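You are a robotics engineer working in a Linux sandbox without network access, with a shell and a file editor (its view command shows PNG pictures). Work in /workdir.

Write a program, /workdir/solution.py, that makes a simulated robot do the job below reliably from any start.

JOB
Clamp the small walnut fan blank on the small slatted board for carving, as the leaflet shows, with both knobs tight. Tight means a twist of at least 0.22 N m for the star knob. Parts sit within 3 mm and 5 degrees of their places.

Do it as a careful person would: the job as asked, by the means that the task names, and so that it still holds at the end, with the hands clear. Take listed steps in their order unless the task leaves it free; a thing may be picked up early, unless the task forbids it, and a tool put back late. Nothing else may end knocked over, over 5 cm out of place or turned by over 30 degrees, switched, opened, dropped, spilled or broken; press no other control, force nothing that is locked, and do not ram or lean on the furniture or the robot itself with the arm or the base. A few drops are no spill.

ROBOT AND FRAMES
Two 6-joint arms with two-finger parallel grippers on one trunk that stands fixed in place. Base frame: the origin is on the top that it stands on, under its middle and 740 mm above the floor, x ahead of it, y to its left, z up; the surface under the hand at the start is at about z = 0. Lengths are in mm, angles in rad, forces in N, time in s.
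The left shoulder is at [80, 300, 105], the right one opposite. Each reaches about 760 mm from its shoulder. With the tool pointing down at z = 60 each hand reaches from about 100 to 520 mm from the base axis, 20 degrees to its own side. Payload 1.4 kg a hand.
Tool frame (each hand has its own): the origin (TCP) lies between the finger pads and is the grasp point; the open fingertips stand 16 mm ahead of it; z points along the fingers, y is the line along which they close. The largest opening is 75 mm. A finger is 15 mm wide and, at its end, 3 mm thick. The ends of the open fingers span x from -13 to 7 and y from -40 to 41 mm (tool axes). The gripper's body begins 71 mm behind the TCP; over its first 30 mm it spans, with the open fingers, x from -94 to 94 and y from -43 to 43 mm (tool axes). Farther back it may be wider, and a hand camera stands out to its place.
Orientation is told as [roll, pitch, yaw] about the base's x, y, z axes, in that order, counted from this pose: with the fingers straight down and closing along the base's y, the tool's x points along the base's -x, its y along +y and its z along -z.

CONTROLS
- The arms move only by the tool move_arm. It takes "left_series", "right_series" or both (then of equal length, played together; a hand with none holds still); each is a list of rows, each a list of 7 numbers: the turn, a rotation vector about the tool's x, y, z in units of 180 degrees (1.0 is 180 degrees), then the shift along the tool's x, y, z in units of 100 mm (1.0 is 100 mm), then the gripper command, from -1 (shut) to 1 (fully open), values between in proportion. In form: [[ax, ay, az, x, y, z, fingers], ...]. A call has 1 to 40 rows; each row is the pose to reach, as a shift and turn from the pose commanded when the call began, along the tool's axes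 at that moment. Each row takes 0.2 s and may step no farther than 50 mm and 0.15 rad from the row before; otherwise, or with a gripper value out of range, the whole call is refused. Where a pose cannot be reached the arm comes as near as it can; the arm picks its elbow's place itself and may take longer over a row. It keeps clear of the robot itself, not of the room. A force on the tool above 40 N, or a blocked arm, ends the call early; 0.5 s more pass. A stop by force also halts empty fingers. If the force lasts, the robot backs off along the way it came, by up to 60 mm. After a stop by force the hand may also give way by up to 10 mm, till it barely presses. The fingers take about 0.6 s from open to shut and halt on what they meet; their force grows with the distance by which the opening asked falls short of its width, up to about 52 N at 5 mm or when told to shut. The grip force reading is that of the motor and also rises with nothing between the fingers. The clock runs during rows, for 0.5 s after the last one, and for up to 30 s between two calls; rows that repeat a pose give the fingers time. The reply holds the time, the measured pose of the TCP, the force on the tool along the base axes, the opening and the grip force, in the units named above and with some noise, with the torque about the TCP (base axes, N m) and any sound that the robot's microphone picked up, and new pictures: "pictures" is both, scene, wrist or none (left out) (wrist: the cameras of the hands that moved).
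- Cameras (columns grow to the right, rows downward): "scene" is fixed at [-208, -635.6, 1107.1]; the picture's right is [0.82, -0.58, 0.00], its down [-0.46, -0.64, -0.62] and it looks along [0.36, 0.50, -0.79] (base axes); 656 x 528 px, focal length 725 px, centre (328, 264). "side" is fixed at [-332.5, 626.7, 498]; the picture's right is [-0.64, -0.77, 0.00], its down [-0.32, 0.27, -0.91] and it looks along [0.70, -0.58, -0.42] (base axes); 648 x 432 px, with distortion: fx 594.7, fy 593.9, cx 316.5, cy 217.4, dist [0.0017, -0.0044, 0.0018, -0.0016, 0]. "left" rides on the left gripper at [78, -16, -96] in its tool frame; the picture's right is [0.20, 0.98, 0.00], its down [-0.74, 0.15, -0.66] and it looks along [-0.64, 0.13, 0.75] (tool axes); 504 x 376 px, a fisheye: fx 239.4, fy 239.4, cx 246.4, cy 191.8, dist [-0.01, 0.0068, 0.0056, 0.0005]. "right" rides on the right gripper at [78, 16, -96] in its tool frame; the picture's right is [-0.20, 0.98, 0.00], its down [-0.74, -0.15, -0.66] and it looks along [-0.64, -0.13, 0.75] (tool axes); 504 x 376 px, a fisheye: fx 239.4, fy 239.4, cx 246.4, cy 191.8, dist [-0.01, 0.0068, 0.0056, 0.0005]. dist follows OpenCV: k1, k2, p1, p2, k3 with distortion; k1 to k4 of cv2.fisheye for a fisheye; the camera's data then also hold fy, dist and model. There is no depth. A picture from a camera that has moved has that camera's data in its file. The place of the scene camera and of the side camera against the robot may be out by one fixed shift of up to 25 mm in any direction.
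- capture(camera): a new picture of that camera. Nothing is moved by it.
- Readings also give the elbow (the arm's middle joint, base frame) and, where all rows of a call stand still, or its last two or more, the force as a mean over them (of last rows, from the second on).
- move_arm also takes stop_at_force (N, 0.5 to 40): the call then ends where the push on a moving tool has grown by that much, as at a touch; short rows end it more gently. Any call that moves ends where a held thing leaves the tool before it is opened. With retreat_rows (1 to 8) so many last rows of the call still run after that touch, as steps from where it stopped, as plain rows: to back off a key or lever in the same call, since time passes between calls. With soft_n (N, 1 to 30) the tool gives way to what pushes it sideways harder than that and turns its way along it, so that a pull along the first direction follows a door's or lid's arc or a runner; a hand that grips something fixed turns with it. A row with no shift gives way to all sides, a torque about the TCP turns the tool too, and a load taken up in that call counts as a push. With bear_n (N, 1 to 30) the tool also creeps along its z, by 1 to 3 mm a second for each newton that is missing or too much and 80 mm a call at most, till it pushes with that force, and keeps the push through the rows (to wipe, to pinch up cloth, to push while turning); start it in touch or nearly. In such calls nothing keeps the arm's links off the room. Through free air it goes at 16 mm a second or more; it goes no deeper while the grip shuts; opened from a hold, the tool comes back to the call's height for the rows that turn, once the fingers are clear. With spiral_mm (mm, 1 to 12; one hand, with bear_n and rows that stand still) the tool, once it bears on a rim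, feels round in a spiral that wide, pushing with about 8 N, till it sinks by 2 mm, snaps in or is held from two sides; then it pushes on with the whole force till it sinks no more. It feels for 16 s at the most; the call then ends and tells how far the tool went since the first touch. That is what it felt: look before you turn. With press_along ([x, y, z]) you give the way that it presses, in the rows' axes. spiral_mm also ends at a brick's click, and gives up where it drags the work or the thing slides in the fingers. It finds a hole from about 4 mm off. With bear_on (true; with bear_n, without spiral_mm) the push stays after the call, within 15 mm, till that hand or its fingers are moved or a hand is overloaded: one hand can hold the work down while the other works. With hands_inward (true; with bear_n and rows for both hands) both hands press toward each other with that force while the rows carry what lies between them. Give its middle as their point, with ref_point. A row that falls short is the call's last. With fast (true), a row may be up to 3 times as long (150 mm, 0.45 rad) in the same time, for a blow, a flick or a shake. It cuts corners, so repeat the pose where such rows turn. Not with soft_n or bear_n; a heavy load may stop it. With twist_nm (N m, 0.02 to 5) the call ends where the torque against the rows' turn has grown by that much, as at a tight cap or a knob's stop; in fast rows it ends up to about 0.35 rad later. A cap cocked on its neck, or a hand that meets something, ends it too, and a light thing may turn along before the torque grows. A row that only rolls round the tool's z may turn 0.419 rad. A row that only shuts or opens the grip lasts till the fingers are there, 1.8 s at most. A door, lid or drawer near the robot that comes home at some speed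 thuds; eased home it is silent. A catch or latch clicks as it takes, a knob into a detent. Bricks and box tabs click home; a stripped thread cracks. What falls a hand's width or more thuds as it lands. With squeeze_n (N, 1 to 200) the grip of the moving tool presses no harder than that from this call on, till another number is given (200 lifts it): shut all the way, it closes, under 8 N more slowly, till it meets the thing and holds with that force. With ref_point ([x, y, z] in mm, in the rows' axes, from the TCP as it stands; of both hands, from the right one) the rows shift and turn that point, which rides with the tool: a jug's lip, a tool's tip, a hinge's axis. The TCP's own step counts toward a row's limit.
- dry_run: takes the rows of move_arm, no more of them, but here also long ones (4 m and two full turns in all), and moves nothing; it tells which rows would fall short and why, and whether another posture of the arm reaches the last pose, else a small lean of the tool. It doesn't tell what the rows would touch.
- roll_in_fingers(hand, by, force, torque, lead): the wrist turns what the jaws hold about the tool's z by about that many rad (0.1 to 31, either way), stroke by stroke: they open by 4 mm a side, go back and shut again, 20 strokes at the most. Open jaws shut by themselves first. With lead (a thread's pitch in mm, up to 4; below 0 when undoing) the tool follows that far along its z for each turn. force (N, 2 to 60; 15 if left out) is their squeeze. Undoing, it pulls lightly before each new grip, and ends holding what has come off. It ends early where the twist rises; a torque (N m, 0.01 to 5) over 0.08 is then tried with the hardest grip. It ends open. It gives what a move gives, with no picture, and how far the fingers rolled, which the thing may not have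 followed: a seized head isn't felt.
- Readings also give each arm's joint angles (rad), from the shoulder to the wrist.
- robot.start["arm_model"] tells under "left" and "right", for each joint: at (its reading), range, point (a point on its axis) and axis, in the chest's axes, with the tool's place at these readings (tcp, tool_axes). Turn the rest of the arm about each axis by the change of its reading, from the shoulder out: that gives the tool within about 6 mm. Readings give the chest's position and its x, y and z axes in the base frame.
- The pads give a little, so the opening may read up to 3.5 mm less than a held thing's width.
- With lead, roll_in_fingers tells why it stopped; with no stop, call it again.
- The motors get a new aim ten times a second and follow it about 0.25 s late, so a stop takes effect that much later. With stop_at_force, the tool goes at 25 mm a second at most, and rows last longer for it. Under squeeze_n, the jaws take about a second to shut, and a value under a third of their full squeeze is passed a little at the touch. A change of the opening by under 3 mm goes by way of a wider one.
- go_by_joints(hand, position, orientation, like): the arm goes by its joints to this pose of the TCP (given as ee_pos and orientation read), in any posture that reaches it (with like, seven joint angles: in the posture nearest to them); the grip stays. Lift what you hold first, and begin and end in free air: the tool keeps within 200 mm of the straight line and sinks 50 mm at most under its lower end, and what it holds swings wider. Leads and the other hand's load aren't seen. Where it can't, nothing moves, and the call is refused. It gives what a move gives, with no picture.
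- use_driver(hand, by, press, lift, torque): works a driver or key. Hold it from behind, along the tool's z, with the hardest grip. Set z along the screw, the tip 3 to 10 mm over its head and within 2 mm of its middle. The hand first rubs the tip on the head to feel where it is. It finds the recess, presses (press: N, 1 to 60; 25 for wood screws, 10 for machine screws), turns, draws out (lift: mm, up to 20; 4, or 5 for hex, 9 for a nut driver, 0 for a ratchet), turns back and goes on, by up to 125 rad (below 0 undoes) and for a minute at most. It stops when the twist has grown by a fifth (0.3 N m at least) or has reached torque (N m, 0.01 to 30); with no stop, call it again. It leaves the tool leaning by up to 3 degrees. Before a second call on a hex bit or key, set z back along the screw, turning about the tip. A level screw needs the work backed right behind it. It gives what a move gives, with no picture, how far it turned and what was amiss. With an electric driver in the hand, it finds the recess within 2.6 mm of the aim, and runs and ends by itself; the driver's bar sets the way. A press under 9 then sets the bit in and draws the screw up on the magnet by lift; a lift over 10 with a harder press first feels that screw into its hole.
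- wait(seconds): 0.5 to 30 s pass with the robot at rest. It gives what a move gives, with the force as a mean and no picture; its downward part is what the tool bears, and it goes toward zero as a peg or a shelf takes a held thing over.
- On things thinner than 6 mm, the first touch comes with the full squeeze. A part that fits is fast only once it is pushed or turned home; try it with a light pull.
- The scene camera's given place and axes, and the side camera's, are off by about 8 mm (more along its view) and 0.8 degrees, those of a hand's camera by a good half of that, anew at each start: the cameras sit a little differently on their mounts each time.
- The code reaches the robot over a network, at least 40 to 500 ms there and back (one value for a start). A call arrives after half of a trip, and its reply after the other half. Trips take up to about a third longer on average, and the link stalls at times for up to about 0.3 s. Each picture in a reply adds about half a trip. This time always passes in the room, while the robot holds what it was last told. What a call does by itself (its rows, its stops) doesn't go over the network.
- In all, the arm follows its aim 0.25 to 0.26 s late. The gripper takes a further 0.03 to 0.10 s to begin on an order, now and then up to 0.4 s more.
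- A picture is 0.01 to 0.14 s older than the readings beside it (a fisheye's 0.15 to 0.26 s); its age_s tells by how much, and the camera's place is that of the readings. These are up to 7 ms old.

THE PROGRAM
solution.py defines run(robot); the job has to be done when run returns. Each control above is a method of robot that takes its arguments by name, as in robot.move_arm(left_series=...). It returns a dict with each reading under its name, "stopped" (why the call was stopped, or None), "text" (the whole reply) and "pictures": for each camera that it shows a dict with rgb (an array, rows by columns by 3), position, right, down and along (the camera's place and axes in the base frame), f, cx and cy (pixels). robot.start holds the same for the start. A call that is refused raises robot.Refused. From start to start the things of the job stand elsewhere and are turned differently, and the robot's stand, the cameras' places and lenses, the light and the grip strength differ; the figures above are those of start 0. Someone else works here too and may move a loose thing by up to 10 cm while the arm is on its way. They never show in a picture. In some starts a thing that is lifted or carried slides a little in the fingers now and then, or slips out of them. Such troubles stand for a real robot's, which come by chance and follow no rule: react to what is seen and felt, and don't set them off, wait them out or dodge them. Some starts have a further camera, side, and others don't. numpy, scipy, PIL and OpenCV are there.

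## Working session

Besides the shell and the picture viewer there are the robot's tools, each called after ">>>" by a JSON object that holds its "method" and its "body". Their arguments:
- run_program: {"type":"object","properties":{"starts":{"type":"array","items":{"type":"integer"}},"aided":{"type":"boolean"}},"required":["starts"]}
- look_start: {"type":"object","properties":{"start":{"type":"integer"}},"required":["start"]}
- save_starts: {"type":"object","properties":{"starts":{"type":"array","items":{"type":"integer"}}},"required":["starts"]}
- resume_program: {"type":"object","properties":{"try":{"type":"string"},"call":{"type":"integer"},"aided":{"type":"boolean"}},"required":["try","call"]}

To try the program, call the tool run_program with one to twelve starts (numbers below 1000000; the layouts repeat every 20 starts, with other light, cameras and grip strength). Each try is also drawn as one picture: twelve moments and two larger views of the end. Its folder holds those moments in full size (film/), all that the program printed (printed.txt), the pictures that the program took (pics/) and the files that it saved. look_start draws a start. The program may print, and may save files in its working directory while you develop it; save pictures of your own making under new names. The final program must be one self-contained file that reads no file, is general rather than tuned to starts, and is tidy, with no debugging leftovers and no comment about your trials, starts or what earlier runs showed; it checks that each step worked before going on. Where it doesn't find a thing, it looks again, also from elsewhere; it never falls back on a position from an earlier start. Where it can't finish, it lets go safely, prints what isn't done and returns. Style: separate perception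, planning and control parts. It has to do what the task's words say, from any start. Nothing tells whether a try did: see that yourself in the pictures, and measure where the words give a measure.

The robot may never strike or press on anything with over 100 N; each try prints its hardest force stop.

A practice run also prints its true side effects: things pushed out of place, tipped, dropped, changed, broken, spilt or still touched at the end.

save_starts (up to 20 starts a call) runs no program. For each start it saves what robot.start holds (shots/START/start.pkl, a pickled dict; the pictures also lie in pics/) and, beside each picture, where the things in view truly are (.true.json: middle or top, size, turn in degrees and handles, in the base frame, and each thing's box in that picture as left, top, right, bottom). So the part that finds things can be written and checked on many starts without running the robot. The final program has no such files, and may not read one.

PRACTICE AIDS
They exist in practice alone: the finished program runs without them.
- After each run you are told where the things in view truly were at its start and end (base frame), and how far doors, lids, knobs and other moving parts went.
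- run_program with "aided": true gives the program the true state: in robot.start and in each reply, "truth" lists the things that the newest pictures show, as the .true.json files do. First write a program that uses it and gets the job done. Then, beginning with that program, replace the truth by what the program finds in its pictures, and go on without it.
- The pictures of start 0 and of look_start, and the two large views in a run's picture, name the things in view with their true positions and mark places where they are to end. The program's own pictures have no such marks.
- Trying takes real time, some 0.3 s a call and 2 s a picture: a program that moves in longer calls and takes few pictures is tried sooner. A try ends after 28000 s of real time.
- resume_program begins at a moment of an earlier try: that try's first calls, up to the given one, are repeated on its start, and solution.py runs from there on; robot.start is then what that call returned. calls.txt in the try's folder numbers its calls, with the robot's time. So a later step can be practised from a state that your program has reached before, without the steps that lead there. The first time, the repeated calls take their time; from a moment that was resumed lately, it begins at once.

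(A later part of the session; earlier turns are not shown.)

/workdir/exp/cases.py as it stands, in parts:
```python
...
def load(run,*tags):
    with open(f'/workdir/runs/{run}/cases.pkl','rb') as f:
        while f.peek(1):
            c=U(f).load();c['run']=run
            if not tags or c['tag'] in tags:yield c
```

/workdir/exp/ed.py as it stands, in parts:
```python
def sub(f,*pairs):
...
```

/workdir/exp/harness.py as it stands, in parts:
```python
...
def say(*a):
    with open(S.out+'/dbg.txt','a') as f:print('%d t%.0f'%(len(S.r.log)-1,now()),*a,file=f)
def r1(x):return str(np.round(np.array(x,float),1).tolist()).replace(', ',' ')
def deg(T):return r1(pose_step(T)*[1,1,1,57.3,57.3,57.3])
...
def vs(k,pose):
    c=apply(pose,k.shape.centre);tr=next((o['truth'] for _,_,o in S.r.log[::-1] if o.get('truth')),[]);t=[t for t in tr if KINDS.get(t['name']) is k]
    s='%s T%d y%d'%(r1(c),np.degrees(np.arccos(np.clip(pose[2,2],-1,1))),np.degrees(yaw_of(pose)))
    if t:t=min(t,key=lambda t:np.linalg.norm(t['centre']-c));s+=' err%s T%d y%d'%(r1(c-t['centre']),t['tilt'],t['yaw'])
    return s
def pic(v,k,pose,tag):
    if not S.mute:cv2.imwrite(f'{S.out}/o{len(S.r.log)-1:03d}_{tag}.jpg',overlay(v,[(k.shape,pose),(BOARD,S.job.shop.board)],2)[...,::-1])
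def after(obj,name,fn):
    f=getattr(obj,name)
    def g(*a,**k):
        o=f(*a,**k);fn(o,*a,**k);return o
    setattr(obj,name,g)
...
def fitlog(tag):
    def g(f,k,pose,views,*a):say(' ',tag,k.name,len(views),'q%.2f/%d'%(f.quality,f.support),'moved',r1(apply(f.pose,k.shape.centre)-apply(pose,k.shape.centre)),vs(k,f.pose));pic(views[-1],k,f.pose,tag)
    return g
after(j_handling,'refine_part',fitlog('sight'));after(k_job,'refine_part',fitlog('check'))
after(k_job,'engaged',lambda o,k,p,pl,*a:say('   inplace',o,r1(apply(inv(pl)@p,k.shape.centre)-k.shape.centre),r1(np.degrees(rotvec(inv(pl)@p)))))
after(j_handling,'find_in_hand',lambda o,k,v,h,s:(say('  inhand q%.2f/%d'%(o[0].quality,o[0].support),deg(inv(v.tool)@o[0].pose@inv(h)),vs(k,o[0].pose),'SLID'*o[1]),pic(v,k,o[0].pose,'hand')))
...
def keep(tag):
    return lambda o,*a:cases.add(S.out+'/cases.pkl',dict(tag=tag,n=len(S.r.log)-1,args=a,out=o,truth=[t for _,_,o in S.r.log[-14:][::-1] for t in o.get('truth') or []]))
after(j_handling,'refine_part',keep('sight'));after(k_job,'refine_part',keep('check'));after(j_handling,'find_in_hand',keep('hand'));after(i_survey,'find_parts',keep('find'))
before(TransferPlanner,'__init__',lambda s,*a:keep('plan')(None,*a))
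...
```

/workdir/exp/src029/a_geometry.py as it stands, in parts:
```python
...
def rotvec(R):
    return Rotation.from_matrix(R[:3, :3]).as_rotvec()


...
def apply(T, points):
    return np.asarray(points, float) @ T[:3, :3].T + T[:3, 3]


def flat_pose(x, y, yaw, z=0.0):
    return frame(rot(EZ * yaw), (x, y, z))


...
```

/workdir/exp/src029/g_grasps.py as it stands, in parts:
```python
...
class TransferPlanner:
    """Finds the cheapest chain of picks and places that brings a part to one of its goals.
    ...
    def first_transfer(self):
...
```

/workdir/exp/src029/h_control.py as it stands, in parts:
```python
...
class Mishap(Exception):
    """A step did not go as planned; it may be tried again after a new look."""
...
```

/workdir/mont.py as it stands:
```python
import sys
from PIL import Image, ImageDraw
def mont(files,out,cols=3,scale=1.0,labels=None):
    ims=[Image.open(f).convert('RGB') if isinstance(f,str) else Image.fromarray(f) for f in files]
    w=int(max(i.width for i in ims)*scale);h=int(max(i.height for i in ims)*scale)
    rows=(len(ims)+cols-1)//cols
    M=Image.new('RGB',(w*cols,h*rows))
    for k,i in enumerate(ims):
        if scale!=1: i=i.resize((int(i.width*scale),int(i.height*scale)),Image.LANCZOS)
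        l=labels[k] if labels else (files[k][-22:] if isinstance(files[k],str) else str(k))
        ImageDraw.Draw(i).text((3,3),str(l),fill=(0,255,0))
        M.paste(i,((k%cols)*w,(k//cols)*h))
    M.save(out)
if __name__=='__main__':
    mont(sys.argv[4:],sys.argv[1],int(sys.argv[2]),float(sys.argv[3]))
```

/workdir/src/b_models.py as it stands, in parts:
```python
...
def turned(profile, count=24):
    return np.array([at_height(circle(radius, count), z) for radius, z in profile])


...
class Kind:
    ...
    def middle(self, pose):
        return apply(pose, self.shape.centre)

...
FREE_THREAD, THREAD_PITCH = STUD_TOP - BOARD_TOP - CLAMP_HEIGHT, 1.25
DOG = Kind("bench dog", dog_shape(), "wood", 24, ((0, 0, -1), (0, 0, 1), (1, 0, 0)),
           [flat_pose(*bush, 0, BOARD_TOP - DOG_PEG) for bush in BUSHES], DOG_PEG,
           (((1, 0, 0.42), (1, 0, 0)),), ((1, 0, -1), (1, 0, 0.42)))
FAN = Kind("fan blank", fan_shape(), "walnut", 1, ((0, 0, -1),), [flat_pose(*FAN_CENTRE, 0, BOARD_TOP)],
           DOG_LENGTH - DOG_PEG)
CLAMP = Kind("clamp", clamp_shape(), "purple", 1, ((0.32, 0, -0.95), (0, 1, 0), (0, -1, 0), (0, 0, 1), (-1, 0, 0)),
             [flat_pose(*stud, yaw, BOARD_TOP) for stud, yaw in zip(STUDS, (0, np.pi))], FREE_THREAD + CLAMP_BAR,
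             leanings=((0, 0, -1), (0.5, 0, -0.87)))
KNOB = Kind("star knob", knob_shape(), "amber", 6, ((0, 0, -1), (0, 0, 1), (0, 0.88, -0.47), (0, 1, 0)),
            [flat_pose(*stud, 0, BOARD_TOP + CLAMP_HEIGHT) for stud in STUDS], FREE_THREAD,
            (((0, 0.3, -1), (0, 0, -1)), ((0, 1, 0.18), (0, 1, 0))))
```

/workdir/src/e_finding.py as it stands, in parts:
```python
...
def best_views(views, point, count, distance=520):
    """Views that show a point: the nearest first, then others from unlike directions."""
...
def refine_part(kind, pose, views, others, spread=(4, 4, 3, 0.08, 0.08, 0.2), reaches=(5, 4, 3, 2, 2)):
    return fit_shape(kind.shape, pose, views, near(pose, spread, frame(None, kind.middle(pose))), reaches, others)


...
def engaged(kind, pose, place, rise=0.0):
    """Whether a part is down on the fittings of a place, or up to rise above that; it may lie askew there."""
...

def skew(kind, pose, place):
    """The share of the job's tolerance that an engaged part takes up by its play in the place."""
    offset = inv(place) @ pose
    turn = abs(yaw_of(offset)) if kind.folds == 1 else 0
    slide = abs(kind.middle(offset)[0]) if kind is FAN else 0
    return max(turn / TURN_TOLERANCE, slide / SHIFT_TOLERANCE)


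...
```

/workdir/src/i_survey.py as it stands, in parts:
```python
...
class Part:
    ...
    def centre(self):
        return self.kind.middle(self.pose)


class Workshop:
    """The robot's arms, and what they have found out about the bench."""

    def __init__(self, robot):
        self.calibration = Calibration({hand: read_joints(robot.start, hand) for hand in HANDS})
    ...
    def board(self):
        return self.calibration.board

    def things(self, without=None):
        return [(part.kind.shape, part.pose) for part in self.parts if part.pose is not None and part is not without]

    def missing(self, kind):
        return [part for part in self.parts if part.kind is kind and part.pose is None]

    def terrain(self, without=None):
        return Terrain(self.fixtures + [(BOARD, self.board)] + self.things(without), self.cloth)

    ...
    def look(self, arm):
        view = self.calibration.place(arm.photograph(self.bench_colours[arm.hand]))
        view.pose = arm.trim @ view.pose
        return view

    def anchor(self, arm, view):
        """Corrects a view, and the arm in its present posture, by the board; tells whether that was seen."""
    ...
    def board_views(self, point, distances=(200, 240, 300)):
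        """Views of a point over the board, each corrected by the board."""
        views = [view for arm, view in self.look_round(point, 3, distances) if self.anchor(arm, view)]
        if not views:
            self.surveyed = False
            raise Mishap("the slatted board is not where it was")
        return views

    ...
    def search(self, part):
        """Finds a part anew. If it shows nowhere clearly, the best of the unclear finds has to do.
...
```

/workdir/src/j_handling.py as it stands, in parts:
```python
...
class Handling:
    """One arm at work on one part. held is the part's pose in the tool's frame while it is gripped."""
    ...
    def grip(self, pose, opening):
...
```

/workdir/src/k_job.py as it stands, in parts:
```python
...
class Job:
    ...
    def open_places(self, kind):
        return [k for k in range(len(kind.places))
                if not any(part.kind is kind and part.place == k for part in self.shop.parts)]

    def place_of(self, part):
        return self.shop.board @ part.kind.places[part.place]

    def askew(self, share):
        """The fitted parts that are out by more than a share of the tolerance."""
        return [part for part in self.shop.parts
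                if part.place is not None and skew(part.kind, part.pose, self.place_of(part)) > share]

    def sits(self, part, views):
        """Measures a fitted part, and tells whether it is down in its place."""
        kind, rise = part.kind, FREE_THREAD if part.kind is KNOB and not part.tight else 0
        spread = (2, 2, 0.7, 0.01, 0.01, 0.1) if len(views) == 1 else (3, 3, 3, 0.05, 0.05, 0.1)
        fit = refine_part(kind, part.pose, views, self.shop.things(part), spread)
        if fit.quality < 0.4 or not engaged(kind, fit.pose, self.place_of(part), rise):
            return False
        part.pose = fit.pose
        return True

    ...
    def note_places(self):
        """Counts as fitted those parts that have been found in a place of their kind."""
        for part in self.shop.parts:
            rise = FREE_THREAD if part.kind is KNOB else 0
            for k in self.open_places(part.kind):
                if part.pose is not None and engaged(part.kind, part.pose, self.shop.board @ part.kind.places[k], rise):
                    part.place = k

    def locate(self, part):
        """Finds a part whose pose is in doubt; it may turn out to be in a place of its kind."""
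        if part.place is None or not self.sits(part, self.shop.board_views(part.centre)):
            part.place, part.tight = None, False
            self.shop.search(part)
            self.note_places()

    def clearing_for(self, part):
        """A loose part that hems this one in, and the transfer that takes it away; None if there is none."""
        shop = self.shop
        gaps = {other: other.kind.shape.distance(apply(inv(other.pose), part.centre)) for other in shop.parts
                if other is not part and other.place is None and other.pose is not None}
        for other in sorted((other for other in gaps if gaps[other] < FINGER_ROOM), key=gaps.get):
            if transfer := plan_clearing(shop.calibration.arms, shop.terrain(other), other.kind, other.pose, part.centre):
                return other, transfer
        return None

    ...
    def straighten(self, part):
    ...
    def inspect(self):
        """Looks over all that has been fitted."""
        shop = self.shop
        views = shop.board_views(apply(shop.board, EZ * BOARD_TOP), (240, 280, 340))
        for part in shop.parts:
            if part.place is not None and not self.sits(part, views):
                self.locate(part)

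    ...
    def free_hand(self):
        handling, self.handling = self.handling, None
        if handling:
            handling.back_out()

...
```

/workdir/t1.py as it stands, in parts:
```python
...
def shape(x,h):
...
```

```bash
cd /workdir && . ./env.sh && grep -n "class Fit" -A26 src/c_vision.py; PYTHONPATH=exp python3 - <<'EOF'
from ed import sub
sub('src/e_finding.py','''def skew(kind, pose, place):''','''def find_engaged(kind, place, rise, views, others):
    """The best fit of a part on the fittings of a place, however it is turned there; None if none stays on them."""
    turns = {CLAMP: range(-80, 81, 10), KNOB: range(0, 60, 15)}.get(kind, [0])
    fits = [refine_part(kind, place @ flat_pose(0, 0, np.radians(turn), height), views, others, (3, 3, 3, 0.05, 0.05, 0.1))
            for turn in turns for height in {0, 0.8 * rise}]
    return max((fit for fit in fits if engaged(kind, fit.pose, place, rise)), key=lambda fit: fit.quality, default=None)


def skew(kind, pose, place):''')
EOF
cat > t64.py <<'EOF'
"find_engaged: quality on occupied vs empty places"
import sys;sys.path.insert(0,'exp')
from hc import *
import glob,os,re,time
runs=[p.split('/')[1] for p in sorted(glob.glob('runs/02[18]*/cases.pkl')+glob.glob('runs/018*/cases.pkl'))]
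for r in runs[int(sys.argv[1])::2]:
    out=[];A=list(cases.load(r,'check','find'));C=[c for c in A if c['tag']=='check' and len(c['args'][2])>1]
    m=re.search(r'SURVEY \[(\S+) (\S+)\] (\S+)',open(f'runs/{r}/dbg.txt').read());B=flat_pose(float(m[1]),float(m[2]),np.radians(float(m[3])))
    ns=[c['n'] for c in C];n0=next((n for n in ns if ns.count(n)>=6),None)
    q=lambda k,f:k.name.split()[-1][0]+('%d'%(100*f.quality) if f else '--')
    for c in C:
        k,pose,V,o=c['args'][:4]
        if c['n']==n0:V0,o0=V,o+[(k.shape,pose)]
        if c['n']!=n0 and not (k is KNOB and c['n']==ns[-1]):continue
        pl=min((B@p for p in k.places),key=lambda p:np.linalg.norm((p-pose)[:3,3]))
        out.append(q(k,find_engaged(k,pl,FREE_THREAD*(k is KNOB),V,o)))
    out.append('| empty')
    S=A[0]['args'][1]
    for k in (FAN,DOG,CLAMP,KNOB):
        for p in k.places:
            V,o=(V0,[x for x in o0 if x[0] is not KNOB.shape]) if k is KNOB else (best_views(S[14:],k.middle(B@p),3),[])
            out.append(q(k,find_engaged(k,B@p,FREE_THREAD*(k is KNOB),V,o)))
    print(r[4:],*out,flush=True)
EOF
time two t64.py
```

```text
197:class Fit:
198-    """Of the count of edge points in sight, support were met closely and rough_support roughly."""
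199-    pose: np.ndarray
200-    count: float
201-    support: float
202-    rough_support: float
203-    information: np.ndarray
204-
205-    @property
206-    def quality(self):
207-        return self.support / max(self.count, 10)
208-
209-    @property
210-    def rough_quality(self):
211-        return self.rough_support / max(self.count, 10)
212-
213-    @property
214-    def evidence(self):
215-        """The quality, discounted where little of the shape is in sight."""
216-        return self.support / (self.count + 100)
217-
218-
219-def fit_shape(shape, pose, views, prior, reaches=(5, 4, 3, 2, 2), others=(), slack=0.8, masked=True):
220-    """Moves a shape until its edges lie on those in the views.
221-
222-    prior maps a pose to residuals in units of their spread; slack (px) is how far each
223-    view as a whole may be out. The information refers to a step in the shape's frame.
start102 b65 d73 d71 d78 c55 c60 k89 k82 | empty b11 d25 d29 d22 c14 c14 k10 k13
start108 b80 d80 d78 d79 c57 c65 k91 k79 | empty b10 d22 d29 d16 c17 c15 k14 k14
start111 b70 d78 d76 d78 c59 c60 k85 k74 | empty b13 d35 d34 d41 c19 c18 k11 k12
start112 b74 d73 d77 d78 c61 c62 k83 k87 | empty b11 d29 d29 d27 c14 c18 k14 k11
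start113 b69 d79 d81 d86 c60 c73 k82 k85 | empty b12 d29 d37 d36 c20 c14 k11 k9
start119 b63 d76 d83 d72 c90 c66 k88 k92 | empty b-- d24 d24 d28 c13 c14 k9 k12
start120 b71 d81 d72 d76 c70 c66 k85 k92 | empty b-- d19 d29 d22 c16 c-- k12 k20
start123 b70 d89 d80 d82 c72 c66 k91 k85 | empty b10 d32 d30 d27 c21 c14 k10 k9
start312 b74 d74 d77 d81 c67 c76 k81 k94 | empty b-- d30 d24 d32 c14 c22 k11 k10
start323 b69 d77 d77 d85 c77 c62 k91 k79 | empty b14 d32 d29 d18 c16 c14 k13 k12
start341 b57 d83 d81 d73 c54 c46 k77 k94 | empty b15 d25 d32 d40 c17 c16 k12 k13
start362 b74 d81 d80 d79 c60 c66 k86 k83 | empty b11 d40 d30 d32 c17 c14 k10 k12
start386 b77 d64 d79 d75 c63 c54 k84 k73 | empty b10 d29 d38 d21 c16 c17 k11 k12
start389 b73 d71 d76 d70 c77 c70 k90 k75 | empty b13 d33 d28 d34 c20 c18 k11 k13
start394 b68 d78 d72 d77 c65 c63 k83 k88 | empty b12 d24 d35 d30 c20 c18 k14 k14
start54 b73 d84 d86 d76 c63 c66 k88 k83 | empty b12 d35 d26 d25 c19 c15 k13 k16
start55 b66 d83 d67 d78 c57 c64 k84 k91 | empty b13 d33 d33 d16 c19 c17 k13 k13
start56 b76 d83 d77 d85 c62 c72 k93 k87 | empty b11 d22 d16 d21 c15 c14 k12 k9
start57 b82 d78 d73 d71 c61 c62 k87 k93 | empty b10 d31 d25 d26 c16 c17 k7 k16
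start58 b77 d69 d74 d71 c60 c58 k77 k75 | empty b10 d39 d39 d36 c19 c23 k10 k10
start59 b58 d76 d75 d75 c70 c60 k90 k80 | empty b12 d32 d27 d27 c16 c13 k10 k11
start62 b63 d84 d78 d80 c64 c52 k82 k79 | empty b-- d23 d22 d22 c15 c15 k14 k13
start72 b82 d76 d79 d85 c67 c67 k89 k89 | empty b11 d25 d28 d33 c17 c16 k10 k12
real	1m19.239s
user	2m27.494s
sys	0m3.709s
```

```bash
cd /workdir && . ./env.sh && cat runs/0[12][178]_*/dbg.txt | grep " check " | sed -E 's/.*check (.*) ([0-9]) q([0-9.]+).*/\1 \2 \3/' | awk '{k=$1" "($(NF-1)>1?"multi":"one"); if($NF<0.56) a[k]=a[k]" "$NF; n[k]++} END{for(k in n) print k,n[k],":",a[k]}'; PYTHONPATH=exp python3 - <<'EOF'
from ed import sub
s=open('src/e_finding.py').read()
a=s.index('def find_engaged(');b=s.index('def skew(')
s=s[:a]+'''def find_engaged(kind, guess, place, rise, views, others):
    """The pose of a part on the fittings of a place; None if the views show none there.

    A single view can only confirm the guess. Several views find the part however it is turned.
    """
    guesses, spread = [guess], (2, 2, 0.7, 0.01, 0.01, 0.1)
    if len(views) > 1:
        turns = np.radians({CLAMP: range(-80, 81, 10), KNOB: range(0, 60, 15)}.get(kind, [0]))
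        guesses += [place @ flat_pose(0, 0, turn, height) for turn in turns for height in {0, 0.8 * rise}]
        spread = (3, 3, 3, 0.05, 0.05, 0.1)
    fit = max((refine_part(kind, pose, views, others, spread) for pose in guesses), key=lambda fit: fit.quality)
    return fit.pose if fit.quality > (0.48 if kind is DOG else 0.38) and engaged(kind, fit.pose, place, rise) else None


'''+s[b:]
open('src/e_finding.py','w').write(s)
s=open('src/k_job.py').read()
a=s.index('    def sits(');b=s.index('    def clearing_for(')
s=s[:a]+'''    def sits(self, part, place, views):
        """Tells whether the views show a part down in a numbered place, and if so notes it there."""
        shop, kind = self.shop, part.kind
        pose = find_engaged(kind, part.pose, shop.board @ kind.places[place], part.rise, views, shop.things(part))
        if pose is not None:
            part.pose, part.place = pose, place
        return pose is not None

    def confirm(self, part, arm):
        """Checks the part that the hand has just let go of on the board, and all that the knobs are to hold down."""
        view = self.shop.look(arm)
        self.shop.anchor(arm, view)
        if not self.sits(part, part.place, [view]) and not self.sits(part, part.place, self.shop.board_views(part.centre)):
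            part.place, part.tight = None, False
            raise Mishap(f"the {part.kind.name} does not sit in its place")
        self.unsure = []
        if part.kind is not KNOB and not self.open_places(CLAMP):
            self.inspect()

    def place_under(self, part):
        """The number of the open place over which a part was last seen; None if there is none."""
        kind = part.kind
        return next((k for k in self.open_places(kind) if part.pose is not None
                     and np.linalg.norm((kind.middle(self.shop.board @ kind.places[k]) - part.centre)[:2]) < 25), None)

    def locate(self, part):
        """Finds a part whose pose is in doubt; it may turn out to be in a place of its kind."""
        shop, kind = self.shop, part.kind
        place = self.place_under(part) if part.place is None else part.place
        if place is not None and self.sits(part, place, shop.board_views(kind.middle(shop.board @ kind.places[place]))):
            return
        part.place, part.tight = None, False
        shop.search(part)
        for found, k in itertools.product(shop.parts, self.open_places(kind)):
            if (found.kind is kind and found.pose is not None
                    and engaged(kind, found.pose, shop.board @ kind.places[k], found.rise)):
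                found.place = k

'''+s[b:]
open('src/k_job.py','w').write(s)
sub('src/k_job.py','not self.sits(part, views)','not self.sits(part, part.place, views)','''            self.note_places()
''','')
sub('src/i_survey.py','''        return self.kind.middle(self.pose)
''','''        return self.kind.middle(self.pose)

    @property
    def rise(self):
        """How far above its place it may stand and yet count as fitted."""
        return FREE_THREAD if self.kind is KNOB and not self.tight else 0
''')
EOF
python3 build.py dev
cat > exp/e9.py <<'EOF'
"resume test: survey, claim what sits on the board, then go on; optionally spoil parts on purpose to test straighten"
from harness import *
import harness
def claim(o,shop):
    j=S.job;V=shop.board_views(apply(shop.board,EZ*BOARD_TOP),(240,280,340))
    for p in shop.parts:
        if p.pose is not None and (abs(apply(inv(shop.board),p.centre)[:2])<[160,88]).all():p.pose=None
    for kind in (FAN,DOG,CLAMP,KNOB):
        for k in j.open_places(kind):
            for p in shop.missing(kind)[:1]:
                p.pose=shop.board@kind.places[k]
                if not j.sits(p,k,V):p.pose=None
    say('CLAIMED',[(p.kind.name,p.place) for p in shop.parts])
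after(Workshop,'survey',claim)
SPOIL=[]
adv=Job.advance
def advance(j):
    j.free_hand()
    if j.shop.surveyed and not j.open_places(CLAMP) and not j.unsure and not j.askew(.65):
        if not SPOIL:raise SystemExit('test over')
        kind,k,off=SPOIL.pop(0);p=next(p for p in j.shop.parts if p.kind is kind and p.place==k);p.nudges=0
        g=j.place_of(p)@off;say('SPOIL',kind.name,k,deg(off))
        t=TransferPlanner(j.shop.calibration.arms,j.shop.terrain(p),kind,p.pose,[g]).first_transfer()
        j.unsure=[p];h=j.handling=Handling(j.shop,t.hand,p,t.grasp);h.grip(t.start,t.opening);h.straighten(g)
        p.pose=j.place_of(p);j.confirm(p,h.arm);return False
    return adv(j)
Job.advance=advance
EOF
PYTHONPATH=exp python3 - <<'EOF'
from ed import sub
sub('exp/harness.py',";after(k_job,'refine_part',fitlog('check'))","",";after(k_job,'refine_part',keep('check'))",";after(k_job,'find_engaged',keep('engaged'))",
"after(k_job,'engaged',lambda o,k,p,pl,*a:say('   inplace',o,r1(apply(inv(pl)@p,k.shape.centre)-k.shape.centre),r1(np.degrees(rotvec(inv(pl)@p)))))",
"after(k_job,'find_engaged',lambda p,k,g,pl,r,V,o:say('  check',k.name,len(V),*(['NONE'] if p is None else [r1(apply(inv(pl)@p,k.shape.centre)-k.shape.centre),r1(np.degrees(rotvec(inv(pl)@p))),vs(k,p)])) or pic(V[-1],k,g if p is None else p,'check'))")
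EOF
cat > solution.py <<'EOF'
import sys;sys.path.insert(0,'/workdir/exp')
from e9 import *
from harness import run
SPOIL+=[(CLAMP,0,flat_pose(0,0,.5)),(CLAMP,1,flat_pose(0,0,1.0)),(FAN,0,flat_pose(3.5,0,0)),(CLAMP,1,flat_pose(0,0,-.2))]
EOF
python3 -c "import solution"
```

```text
star multi 60 : 
star one 120 : 
fan one 31 :  0.52
fan multi 62 :  0.53 0.55
clamp one 61 :  0.41 0.54 0.55 0.54 0.53 0.42 0.42 0.53 0.53 0.50 0.52 0.50 0.46 0.54 0.54 0.53 0.50 0.52 0.51
clamp multi 125 :  0.54 0.55 0.53 0.46 0.51 0.54
bench multi 180 : 
bench one 92 :  0.44 0.52 0.53 0.47 0.52 0.52
built ok
```

>>> {"method": "resume_program", "body": {"try": "030_start513", "call": 249, "aided": true}}

```text
start 513: the program ran to its end; ended at 1287 s after 537 calls; force stops 0; side effects: none; picture: runs/031_start513/film.png
truly, at the start (base frame, mm): small slatted board middle [345.0, 30.0, 34.0], turned -89.0 degrees; small walnut fan blank middle [398.0, 320.0, 20.0], turned -90.0 degrees; pine bench dog middle [218.0, 213.0, 19.0], turned 166.0 degrees; pine bench dog middle [252.0, 355.0, 19.0], turned -178.0 degrees; pine bench dog middle [209.0, 126.0, 19.0], turned 42.0 degrees; hold-down clamp middle [352.0, -272.0, 26.0], turned 42.0 degrees; hold-down clamp middle [288.0, -293.0, 26.0], turned 91.0 degrees; star knob middle [196.0, -21.0, 13.0], turned -54.0 degrees; star knob middle [226.0, -272.0, 13.0], turned 177.0 degrees; blank board middle [360.0, 320.0, 14.0], turned -90.0 degrees; clamp board middle [342.0, -255.0, 16.0], turned -86.0 degrees; green t-shirt middle [408.0, -460.0, 44.0], its own corners (two of the hem, then the upper outer ends) [[400.0, -366.0, 3.0], [427.0, -470.0, 2.0], [279.0, -379.0, 12.0], [467.0, -391.0, 1.0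]], the middle of its top edge [376.0, -570.0, 4.0], 12% lying open; blue duster middle [284.0, 524.0, 15.0], its own corners [[260.0, 517.0, 6.0], [215.0, 492.0, 1.0], [394.0, 495.0, 1.0], [390.0, 620.0, 1.0]], 35% lying open; yellow duster middle [601.0, 471.0, 17.0], its own corners [[516.0, 501.0, 1.0], [499.0, 463.0, 1.0], [676.0, 467.0, 1.0], [649.0, 538.0, 3.0]], 29% lying open; clamping leaflet middle [580.0, -5.0, 133.0], turned -89.0 degrees
truly, at the end (base frame, mm): small slatted board middle [345.0, 30.0, 34.0], turned -88.0 degrees; small walnut fan blank middle [340.0, 30.0, 38.0], turned -88.0 degrees; pine bench dog middle [404.0, 31.0, 28.0], turned -9.0 degrees; pine bench dog middle [382.0, -39.0, 28.0], turned 18.0 degrees; pine bench dog middle [378.0, 100.0, 28.0], turned -99.0 degrees; hold-down clamp middle [319.0, 137.0, 44.0], turned -87.0 degrees; hold-down clamp middle [324.0, -79.0, 44.0], turned 93.0 degrees; star knob middle [196.0, -21.0, 13.0], turned -54.0 degrees; star knob middle [226.0, -272.0, 13.0], turned 177.0 degrees; green t-shirt middle [408.0, -460.0, 44.0], its own corners (two of the hem, then the upper outer ends) [[400.0, -366.0, 3.0], [427.0, -470.0, 2.0], [279.0, -379.0, 12.0], [467.0, -391.0, 1.0]], the middle of its top edge [376.0, -570.0, 4.0], 12% lying open; clamping leaflet middle [580.0, -5.0, 133.0], turned -89.0 degrees; clamp board middle [342.0, -255.0, 16.0], turned -86.0 degrees; blank board middle [360.0, 320.0, 14.0], turned -90.0 degrees
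test over
```

```bash
cd /workdir; grep -v "steer\|anchor\|SPIRAL\|check bench\|  at \|finds" runs/031_start513/dbg.txt | cut -c1-150
```

```text
82 t494 SURVEY [351.4 28.9] -89.1 4 ['[346.9 26.7 37.8]', '[387.3 -41.7 29.0]', False, False, '[358.1 -273.8 24.9]', '[332.8 -82.1 43.9]', '[231.5 -27
91 t536   check fan blank 3 [1.5 0.2 -0.0] [0.2 -0.2 -0.5] [347.2 27.4 37.8] T0 y-89 err[6.2 -1.6 -0.2] T0 y-89
91 t536   check clamp 3 NONE
91 t536   check clamp 3 [-0.7 -1.2 0.2] [1.7 -0.3 -6.6] [331.2 -80.4 44.1] T1 y84 err[4.2 -0.4 0.1] T0 y85
91 t536 CLAIMED [('fan blank', 0), ('bench dog', 0), ('bench dog', 1), ('bench dog', 2), ('clamp', None), ('clamp', 1), ('star knob', None), ('star kn
91 t536 STRAIGHTEN clamp [-0.6 -0.1 0.2 1.7 -0.3 -6.6]
94 t544   sight clamp 1 q0.56/37 moved [-0.1 0.2 0.2] [331.1 -80.1 44.2] T1 y83 err[4.1 -0.1 0.2] T0 y85
94 t544   sight clamp 1 q0.57/37 moved [-0.1 0.3 0.2] [331.1 -80.1 44.2] T1 y83 err[4.1 -0.1 0.2] T0 y85
99 t548   sight clamp 2 q0.57/76 moved [0.7 -0.2 0.2] [331.8 -80.3 44.4] T0 y83 err[4.8 -0.3 0.4] T0 y85
99 t548   sight clamp 2 q0.57/77 moved [0.7 -0.2 0.2] [331.9 -80.3 44.4] T0 y83 err[4.9 -0.3 0.4] T0 y85
100 t550   gripped F[0.8 -1.1 -0.3] w21.4
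107 t556   check clamp 1 [0.7 -1.1 0.4] [0.2 0.4 -0.3] [331.2 -78.9 44.2] T0 y90 err[5.2 -0.9 0.2] T0 y91
107 t556 PLAN clamp right goal None cost5.6 g [-1.4 0.0 31.8] [0.3 0.0 -0.9] w 22 44.0 from [358.1 -273.8 24.9] T0 y41 to [190.0 -110.0 7.9] T18 y29
112 t575   sight clamp 1 q0.85/74 moved [-1.2 0.5 -0.4] [356.9 -273.3 24.4] T0 y41 err[4.9 -1.3 -1.6] T0 y42
112 t575   sight clamp 1 q0.85/75 moved [-1.2 0.5 -0.4] [356.9 -273.4 24.4] T0 y41 err[4.9 -1.4 -1.6] T0 y42
117 t579   sight clamp 2 q0.74/130 moved [-0.0 -0.1 -0.2] [356.9 -273.4 24.3] T0 y41 err[4.9 -1.4 -1.7] T0 y42
117 t579   sight clamp 2 q0.74/131 moved [-0.0 -0.1 -0.2] [356.9 -273.4 24.2] T0 y41 err[4.9 -1.4 -1.8] T0 y42
118 t580   gripped F[-0.3 -1.6 -0.5] w21.3
122 t586   inhand q0.79/66 [0.1 -0.0 -0.0 0.5 -0.4 -0.2] [190.7 -110.8 44.1] T18 y30 err[5.7 -1.8 -2.9] T19 y30 
142 t621 ANYWHERE
165 t647 ANYWHERE
216 t728 FOUND clamp [193.1 -109.0 7.9] T18 y29 err[7.1 -2.0 -0.1] T18 y30
216 t728 PLAN clamp left goal 0 cost1.0 g [-0.7 0.0 31.9] [0.2 0.0 -1.0] w 22 44.0 from [193.1 -109.0 7.9] T18 y29 to [326.6 136.7 43.8] T0 y-89
221 t741   sight clamp 1 q0.72/64 moved [-0.1 2.0 0.0] [193.0 -107.0 7.9] T18 y28 err[7.0 0.0 -0.1] T18 y30
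221 t741   sight clamp 1 q0.72/64 moved [-0.1 2.0 0.1] [193.0 -107.0 8.0] T18 y28 err[7.0 -0.0 -0.0] T18 y30
226 t745   sight clamp 2 q0.73/130 moved [0.4 -0.5 1.5] [193.3 -107.5 9.4] T18 y29 err[7.3 -0.5 1.4] T18 y30
226 t745   sight clamp 2 q0.73/130 moved [0.4 -0.5 1.4] [193.4 -107.5 9.4] T18 y29 err[7.4 -0.5 1.4] T18 y30
227 t746   gripped F[1.8 -3.9 2.9] w21.4
231 t754   inhand q0.85/61 [2.1 -0.3 -4.0 1.3 0.4 -0.7] [324.2 141.7 83.0] T1 y-88 err[6.2 -0.3 0.0] T1 y-88 
234 t757   inhand q0.81/58 [2.1 -0.3 -4.1 1.1 0.6 -0.7] [327.6 137.6 76.9] T0 y-88 err[6.6 0.6 0.9] T0 y-88 
239 t764   home True
244 t768   check clamp 1 [-1.1 -1.3 1.3] [0.2 -0.1 -0.5] [325.3 137.7 45.2] T0 y-89 err[6.3 0.7 1.2] T0 y-89
254 t788   check fan blank 3 [1.0 -0.1 0.0] [0.2 -0.3 0.2] [346.9 27.8 37.9] T0 y-88 err[5.9 -1.2 -0.1] T0 y-88
254 t788   check clamp 3 [0.4 -0.7 -0.0] [1.2 -0.2 -0.2] [325.9 136.3 43.8] T1 y-89 err[6.9 -0.7 -0.2] T0 y-89
254 t788   check clamp 3 [0.6 -0.8 -0.5] [1.6 0.5 -0.1] [330.9 -79.0 43.3] T1 y90 err[4.9 -1.0 -0.7] T0 y91
254 t788 SPOIL clamp 0 [0.0 0.0 0.0 0.0 0.0 28.6]
257 t796   sight clamp 1 q0.66/53 moved [-0.2 0.5 0.4] [325.8 136.8 44.2] T0 y-89 err[6.8 -0.2 0.2] T0 y-89
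257 t796   sight clamp 1 q0.66/53 moved [-0.2 0.5 0.4] [325.8 136.8 44.2] T0 y-89 err[6.8 -0.2 0.2] T0 y-89
262 t801   sight clamp 2 q0.63/112 moved [-0.2 -0.3 0.4] [325.6 136.5 44.6] T0 y-89 err[6.6 -0.5 0.6] T0 y-89
262 t801   sight clamp 2 q0.63/112 moved [-0.2 -0.3 0.3] [325.6 136.5 44.5] T0 y-89 err[6.6 -0.5 0.5] T0 y-89
263 t802   gripped F[0.9 0.0 1.3] w21.3
270 t809   check clamp 1 NONE
273 t816 BOARD MOVED [348.9 23.7] -89.1
280 t828   check clamp 3 [-0.3 3.3 1.6] [-0.8 2.4 28.3] [327.3 131.9 45.5] T2 y-60 err[5.3 -5.1 1.5] T0 y-60
291 t852   check fan blank 3 [0.1 -0.1 0.3] [-0.4 -0.3 0.0] [344.3 23.5 38.1] T0 y-89 err[3.3 -5.5 0.1] T0 y-88
291 t852   check clamp 3 [-0.3 2.4 -0.3] [1.4 0.4 28.6] [326.4 131.9 43.5] T1 y-60 err[4.4 -5.1 -0.5] T0 y-60
291 t852   check clamp 3 [0.7 -0.7 0.2] [1.5 1.1 -0.4] [328.3 -84.2 44.1] T1 y90 err[2.3 -6.2 0.1] T0 y91
291 t852 STRAIGHTEN clamp [0.1 0.4 -0.3 1.4 0.4 28.6]
294 t860   sight clamp 1 q0.60/48 moved [-0.3 0.7 0.5] [326.1 132.6 44.1] T0 y-60 err[4.1 -4.4 0.1] T0 y-60
294 t860   sight clamp 1 q0.60/48 moved [-0.3 0.7 0.5] [326.1 132.6 44.1] T0 y-60 err[4.1 -4.4 0.1] T0 y-60
299 t865   sight clamp 2 q0.56/100 moved [-0.2 -0.3 0.4] [325.9 132.3 44.5] T0 y-61 err[3.9 -4.7 0.5] T0 y-60
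299 t865   sight clamp 2 q0.56/100 moved [-0.2 -0.3 0.4] [325.9 132.3 44.5] T0 y-61 err[3.9 -4.7 0.5] T0 y-60
300 t866   gripped F[0.4 0.0 0.9] w21.3
307 t874   check clamp 1 [-0.6 -0.2 0.6] [-0.2 0.0 1.1] [323.8 132.1 44.5] T0 y-87 err[3.8 -3.9 0.5] T0 y-87
316 t893   check fan blank 3 [0.4 -0.4 0.5] [-0.3 -0.4 0.0] [344.0 23.2 38.3] T0 y-89 err[3.0 -5.8 0.3] T0 y-88
316 t893   check clamp 3 [0.9 0.3 0.3] [1.4 0.2 1.6] [324.3 130.7 44.1] T1 y-87 err[4.3 -5.3 0.1] T0 y-87
316 t893   check clamp 3 [1.4 -0.8 0.5] [1.3 0.6 -0.1] [328.3 -83.5 44.4] T1 y90 err[2.3 -5.5 0.4] T0 y91
316 t893 SPOIL clamp 1 [0.0 0.0 0.0 0.0 0.0 57.3]
319 t901   sight clamp 1 q0.27/17 moved [1.8 3.1 0.2] [330.1 -80.3 44.6] T1 y92 err[4.1 -2.3 0.6] T0 y91
319 t901   sight clamp 1 q0.52/35 moved [3.2 1.9 0.9] [331.5 -81.6 45.3] T2 y90 err[5.5 -3.6 1.3] T0 y91
324 t906   sight clamp 2 q0.65/105 moved [-1.2 3.2 4.1] [330.3 -78.4 49.3] T1 y90 err[4.3 -0.4 5.3] T0 y91
324 t906   sight clamp 2 q0.65/105 moved [-1.2 3.3 4.1] [330.3 -78.4 49.3] T1 y90 err[4.3 -0.4 5.3] T0 y91
325 t907   gripped F[-1.3 0.4 -0.3] w21.4
332 t915 BOARD MOVED [350.5 31.3] -89.1
332 t915   check clamp 1 NONE
344 t940   check clamp 3 [-2.9 4.5 -1.0] [-1.2 0.1 59.1] [324.7 -80.3 42.8] T1 y149 err[4.7 1.7 -1.2] T0 y150
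356 t964   check fan blank 3 NONE
367 t988   check fan blank 3 [2.3 -0.3 0.2] [-0.1 -0.6 0.3] [345.8 28.9 38.1] T0 y-88 err[4.8 -0.1 0.1] T0 y-88
381 t1021 BOARD MOVED [349.4 24.8] -89.0
401 t1061   check clamp 3 [0.2 1.7 -1.1] [0.1 1.7 1.4] [326.2 132.4 42.8] T1 y-87 err[6.2 -3.6 -1.2] T0 y-87
401 t1061   check clamp 3 [-0.1 3.4 0.3] [0.7 0.5 59.1] [324.7 -83.9 44.1] T0 y150 err[4.7 -1.9 0.1] T0 y150
401 t1061 STRAIGHTEN clamp [2.1 -0.8 0.3 0.7 0.5 59.1]
406 t1073   sight clamp 1 q0.61/50 moved [-1.8 -2.4 0.5] [322.9 -86.3 44.6] T0 y149 err[2.9 -4.3 0.6] T0 y150
406 t1073   sight clamp 1 q0.60/49 moved [-1.8 -2.4 0.5] [322.9 -86.3 44.6] T0 y149 err[2.9 -4.3 0.6] T0 y150
411 t1078   sight clamp 2 q0.55/90 moved [-0.5 -0.4 0.4] [322.4 -86.6 45.0] T0 y150 err[2.4 -4.6 1.0] T0 y150
411 t1078   sight clamp 2 q0.54/89 moved [-0.5 -0.4 0.4] [322.4 -86.6 45.0] T0 y150 err[2.4 -4.6 1.0] T0 y150
412 t1079   gripped F[0.6 -1.8 -0.1] w21.3
419 t1088   check clamp 1 [-0.1 0.6 1.1] [-0.4 -0.3 0.7] [327.5 -83.9 45.0] T0 y91 err[2.5 -4.9 1.0] T0 y92
428 t1106   check fan blank 3 [0.6 -0.4 0.4] [0.0 -0.4 0.0] [344.4 24.1 38.3] T0 y-89 err[3.4 -4.9 0.3] T0 y-88
428 t1106   check clamp 3 [1.0 0.4 0.4] [2.1 0.5 1.6] [324.9 131.6 44.2] T2 y-87 err[4.9 -4.4 0.2] T0 y-87
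428 t1106   check clamp 3 [0.7 -0.7 1.4] [-4.9 0.1 0.9] [328.7 -83.1 45.2] T4 y91 err[3.7 -4.1 1.2] T0 y92
428 t1106 SPOIL fan blank 0 [3.5 0.0 0.0 0.0 0.0 0.0]
431 t1115   sight fan blank 1 q0.81/59 moved [0.2 -0.3 0.3] [344.7 23.8 38.5] T0 y-88 err[3.7 -5.2 0.5] T0 y-88
431 t1115   sight fan blank 1 q0.81/59 moved [0.2 -0.3 0.3] [344.7 23.8 38.5] T0 y-88 err[3.7 -5.2 0.5] T0 y-88
436 t1120   sight fan blank 2 q0.78/101 moved [0.2 -0.2 0.1] [344.9 23.7 38.6] T0 y-88 err[3.9 -5.3 0.6] T0 y-88
436 t1120   sight fan blank 2 q0.78/101 moved [0.3 -0.2 0.1] [344.9 23.7 38.6] T0 y-88 err[3.9 -5.3 0.6] T0 y-88
437 t1122   gripped F[-0.3 -0.3 1.1] w57.9
448 t1132   check fan blank 1 [-0.1 -0.4 0.3] [-0.1 -0.2 0.2] [344.5 24.8 38.2] T0 y-88 err[4.5 -5.2 0.2] T0 y-88
457 t1151   check fan blank 3 [-0.5 -0.6 0.3] [-0.1 -0.4 0.1] [344.3 25.2 38.1] T0 y-88 err[4.3 -4.8 0.1] T0 y-88
457 t1151   check clamp 3 [0.4 0.2 0.6] [1.6 0.9 2.3] [324.6 132.1 44.5] T1 y-86 err[5.6 -4.9 0.5] T0 y-87
457 t1151   check clamp 3 [1.7 -0.1 1.6] [-4.7 0.4 1.5] [328.1 -82.1 45.5] T4 y92 err[4.1 -3.1 1.5] T0 y93
457 t1151 SPOIL clamp 1 [0.0 0.0 0.0 0.0 0.0 -11.5]
463 t1167   sight clamp 1 q0.60/52 moved [-0.8 -2.0 0.2] [327.3 -84.1 45.6] T4 y91 err[3.3 -5.1 1.6] T0 y93
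463 t1167   sight clamp 1 q0.59/51 moved [-0.8 -1.9 0.2] [327.4 -84.1 45.6] T4 y91 err[3.4 -5.1 1.6] T0 y93
468 t1172   sight clamp 2 q0.65/105 moved [-0.4 -0.0 -0.2] [327.0 -84.1 45.4] T1 y92 err[3.0 -5.1 1.4] T0 y93
468 t1172   sight clamp 2 q0.65/106 moved [-0.4 -0.0 -0.2] [327.0 -84.1 45.4] T1 y92 err[3.0 -5.1 1.4] T0 y93
469 t1173   gripped F[-1.4 -0.5 1.5] w21.4
476 t1180   check clamp 1 NONE
486 t1197   check clamp 3 [1.5 -0.8 -0.5] [-0.8 0.4 -11.7] [328.9 -82.2 43.4] T0 y79 err[2.9 -4.2 -0.6] T0 y80
497 t1219   check fan blank 3 [-0.5 -0.5 0.2] [-0.1 -0.4 0.1] [344.4 25.2 38.1] T0 y-88 err[4.4 -4.8 0.1] T0 y-88
497 t1219   check clamp 3 [0.4 0.1 0.3] [1.2 0.5 2.1] [324.6 132.2 44.2] T1 y-86 err[5.6 -4.8 0.2] T0 y-87
497 t1219   check clamp 3 [1.5 -0.4 0.8] [0.3 0.1 -11.2] [328.5 -82.3 44.6] T0 y79 err[2.5 -4.3 0.6] T0 y80
497 t1219 STRAIGHTEN clamp [1.6 0.6 0.8 0.3 0.1 -11.2]
500 t1227   sight clamp 1 q0.49/32 moved [3.1 -2.0 0.0] [331.6 -84.2 44.6] T0 y79 err[5.6 -6.2 0.6] T0 y80
500 t1227   sight clamp 1 q0.55/36 moved [4.0 2.7 -0.1] [332.5 -79.6 44.5] T0 y79 err[6.5 -1.6 0.5] T0 y80
505 t1232   sight clamp 2 q0.53/84 moved [0.1 5.8 3.6] [331.7 -78.5 48.2] T1 y79 err[5.7 -0.5 4.2] T0 y80
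505 t1232   sight clamp 2 q0.49/78 moved [0.3 4.7 2.7] [331.9 -79.6 47.3] T2 y78 err[5.9 -1.6 3.3] T0 y80
506 t1233   gripped F[0.3 -0.1 0.2] w21.3
513 t1240   check clamp 1 NONE
526 t1265   check clamp 3 [-0.1 0.2 -0.6] [-2.1 -1.4 1.4] [327.8 -83.9 43.2] T2 y92 err[3.8 -4.9 -0.8] T0 y93
537 t1287   check fan blank 3 [-0.5 -0.5 0.2] [-0.3 -0.4 0.0] [344.4 25.2 38.1] T0 y-89 err[4.4 -4.8 0.1] T0 y-88
537 t1287   check clamp 3 [0.5 0.2 0.6] [1.2 0.6 2.0] [324.6 132.1 44.4] T1 y-87 err[5.6 -4.9 0.4] T0 y-87
537 t1287   check clamp 3 [0.7 0.2 1.3] [-3.5 0.2 1.5] [327.9 -83.1 45.1] T3 y92 err[3.9 -4.1 1.1] T0 y93
```

```bash
cd /workdir; grep -c "BOARD MOVED" runs/0[12][1678]_*/dbg.txt | grep -v ":0"; cat runs/0[12][1678]_*/dbg.txt | grep -c "anchor True";  grep "anchor False" runs/0[12][1678]_*/dbg.txt | wc -l; awk '$1>=122 && $1<=216' runs/031_start513/dbg.txt | grep finds | cut -c1-200; awk '$1>=244' runs/031_start513/dbg.txt | grep "anchor" | awk '{printf "%s %s %s %s %s; ",$1,substr($4,1,1),$5,$6,$7}'
```

```text
1407
18
141 t617   finds clamp [190.5 -109.3 6.6]
187 t672   finds clamp False e0.64 [191.1 -108.9 7.9] T18
199 t693   finds clamp [120.0 120.0 20.0]
216 t728   finds clamp [120.0 -120.0 20.0] e0.65 [193.1 -109.0 7.9] T18
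244 T [0.6 3.4 -0.4]; 248 T [1.2 3.1 1.8]; 251 T [1.3 2.9 -2.5]; 254 T [-1.3 0.6 -0.7]; 257 T [0.9 2.4 -0.1]; 270 T [1.0 3.5 0.4]; 273 T [-0.3 -0.6 -0.6]; 277 T [-3.0 1.7 -1.4]; 280 T [-2.9 -3.2 2.2]; 284 T [-1.0 -1.8 -1.4]; 287 T [-1.4 -0.4 1.9]; 291 T [-3.7 -3.3 -0.8]; 294 T [-1.7 -1.4 0.9]; 307 T [-1.3 -1.2 -0.3]; 310 T [-1.2 -0.4 2.0]; 313 T [-1.5 -1.7 -2.5]; 316 T [-4.0 -3.6 -0.6]; 319 T [-1.9 2.7 2.1]; 332 T [-2.0 2.7 -4.2]; 337 T [-1.1 4.2 -0.4]; 341 T [-0.8 -0.6 2.6]; 344 T [-1.0 2.3 0.6]; 349 T [0.5 0.4 1.2]; 352 T [0.6 0.1 -2.5]; 356 T [-2.2 3.1 -0.6]; 360 T [0.3 0.5 -1.9]; 364 T [-3.1 3.7 2.1]; 367 T [-2.0 2.6 -1.8]; 371 T [0.3 0.4 -0.1]; 374 T [-1.0 2.0 -3.1]; 377 T [-2.4 3.9 -1.7]; 381 T [-0.1 -0.8 -3.1]; 385 T [-3.4 -2.1 0.6]; 388 T [-1.2 -3.5 -1.6]; 395 T [-2.0 -2.9 -0.1]; 398 T [-2.0 -3.1 1.6]; 401 T [-0.7 -4.3 -0.5]; 406 T [-3.4 -4.0 -3.8]; 419 T [-2.6 -3.1 -4.0]; 422 T [-1.1 0.5 1.8]; 425 T [-1.1 -0.8 -2.7]; 428 T [-3.2 -2.3 -0.7]; 431 T [-1.8 -2.2 -1.8]; 448 T [-1.6 -2.1 -1.9]; 451 T [-0.8 0.6 2.1]; 454 T [-1.0 -0.9 -2.5]; 457 T [-3.4 -2.5 -0.7]; 463 T [-2.6 -1.7 1.1]; 476 T [-2.4 -1.9 0.5]; 479 T [-2.2 -1.4 -0.2]; 483 T [-1.8 -1.4 2.7]; 486 T [-2.5 -3.0 0.7]; 491 T [-0.8 0.4 1.9]; 494 T [-1.0 -0.8 -2.6]; 497 T [-3.3 -2.5 -0.8]; 500 T [-0.1 4.1 2.4]; 513 T [-1.3 3.7 2.3]; 519 T [-3.3 -2.1 1.4]; 522 T [-2.2 -1.4 -0.4]; 526 T [-3.3 -3.2 2.2]; 531 T [-0.9 0.8 1.9]; 534 T [-1.0 -0.8 -2.7]; 537 T [-3.3 -2.5 -0.6]; 
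```

```bash
cd /workdir && P=runs/031_start513; python3 mont.py v/m.png 2 0.7 $P/o319_sight.jpg $P/o332_check.jpg $P/o500_sight.jpg $P/o513_check.jpg
```

```text
(no output)
```

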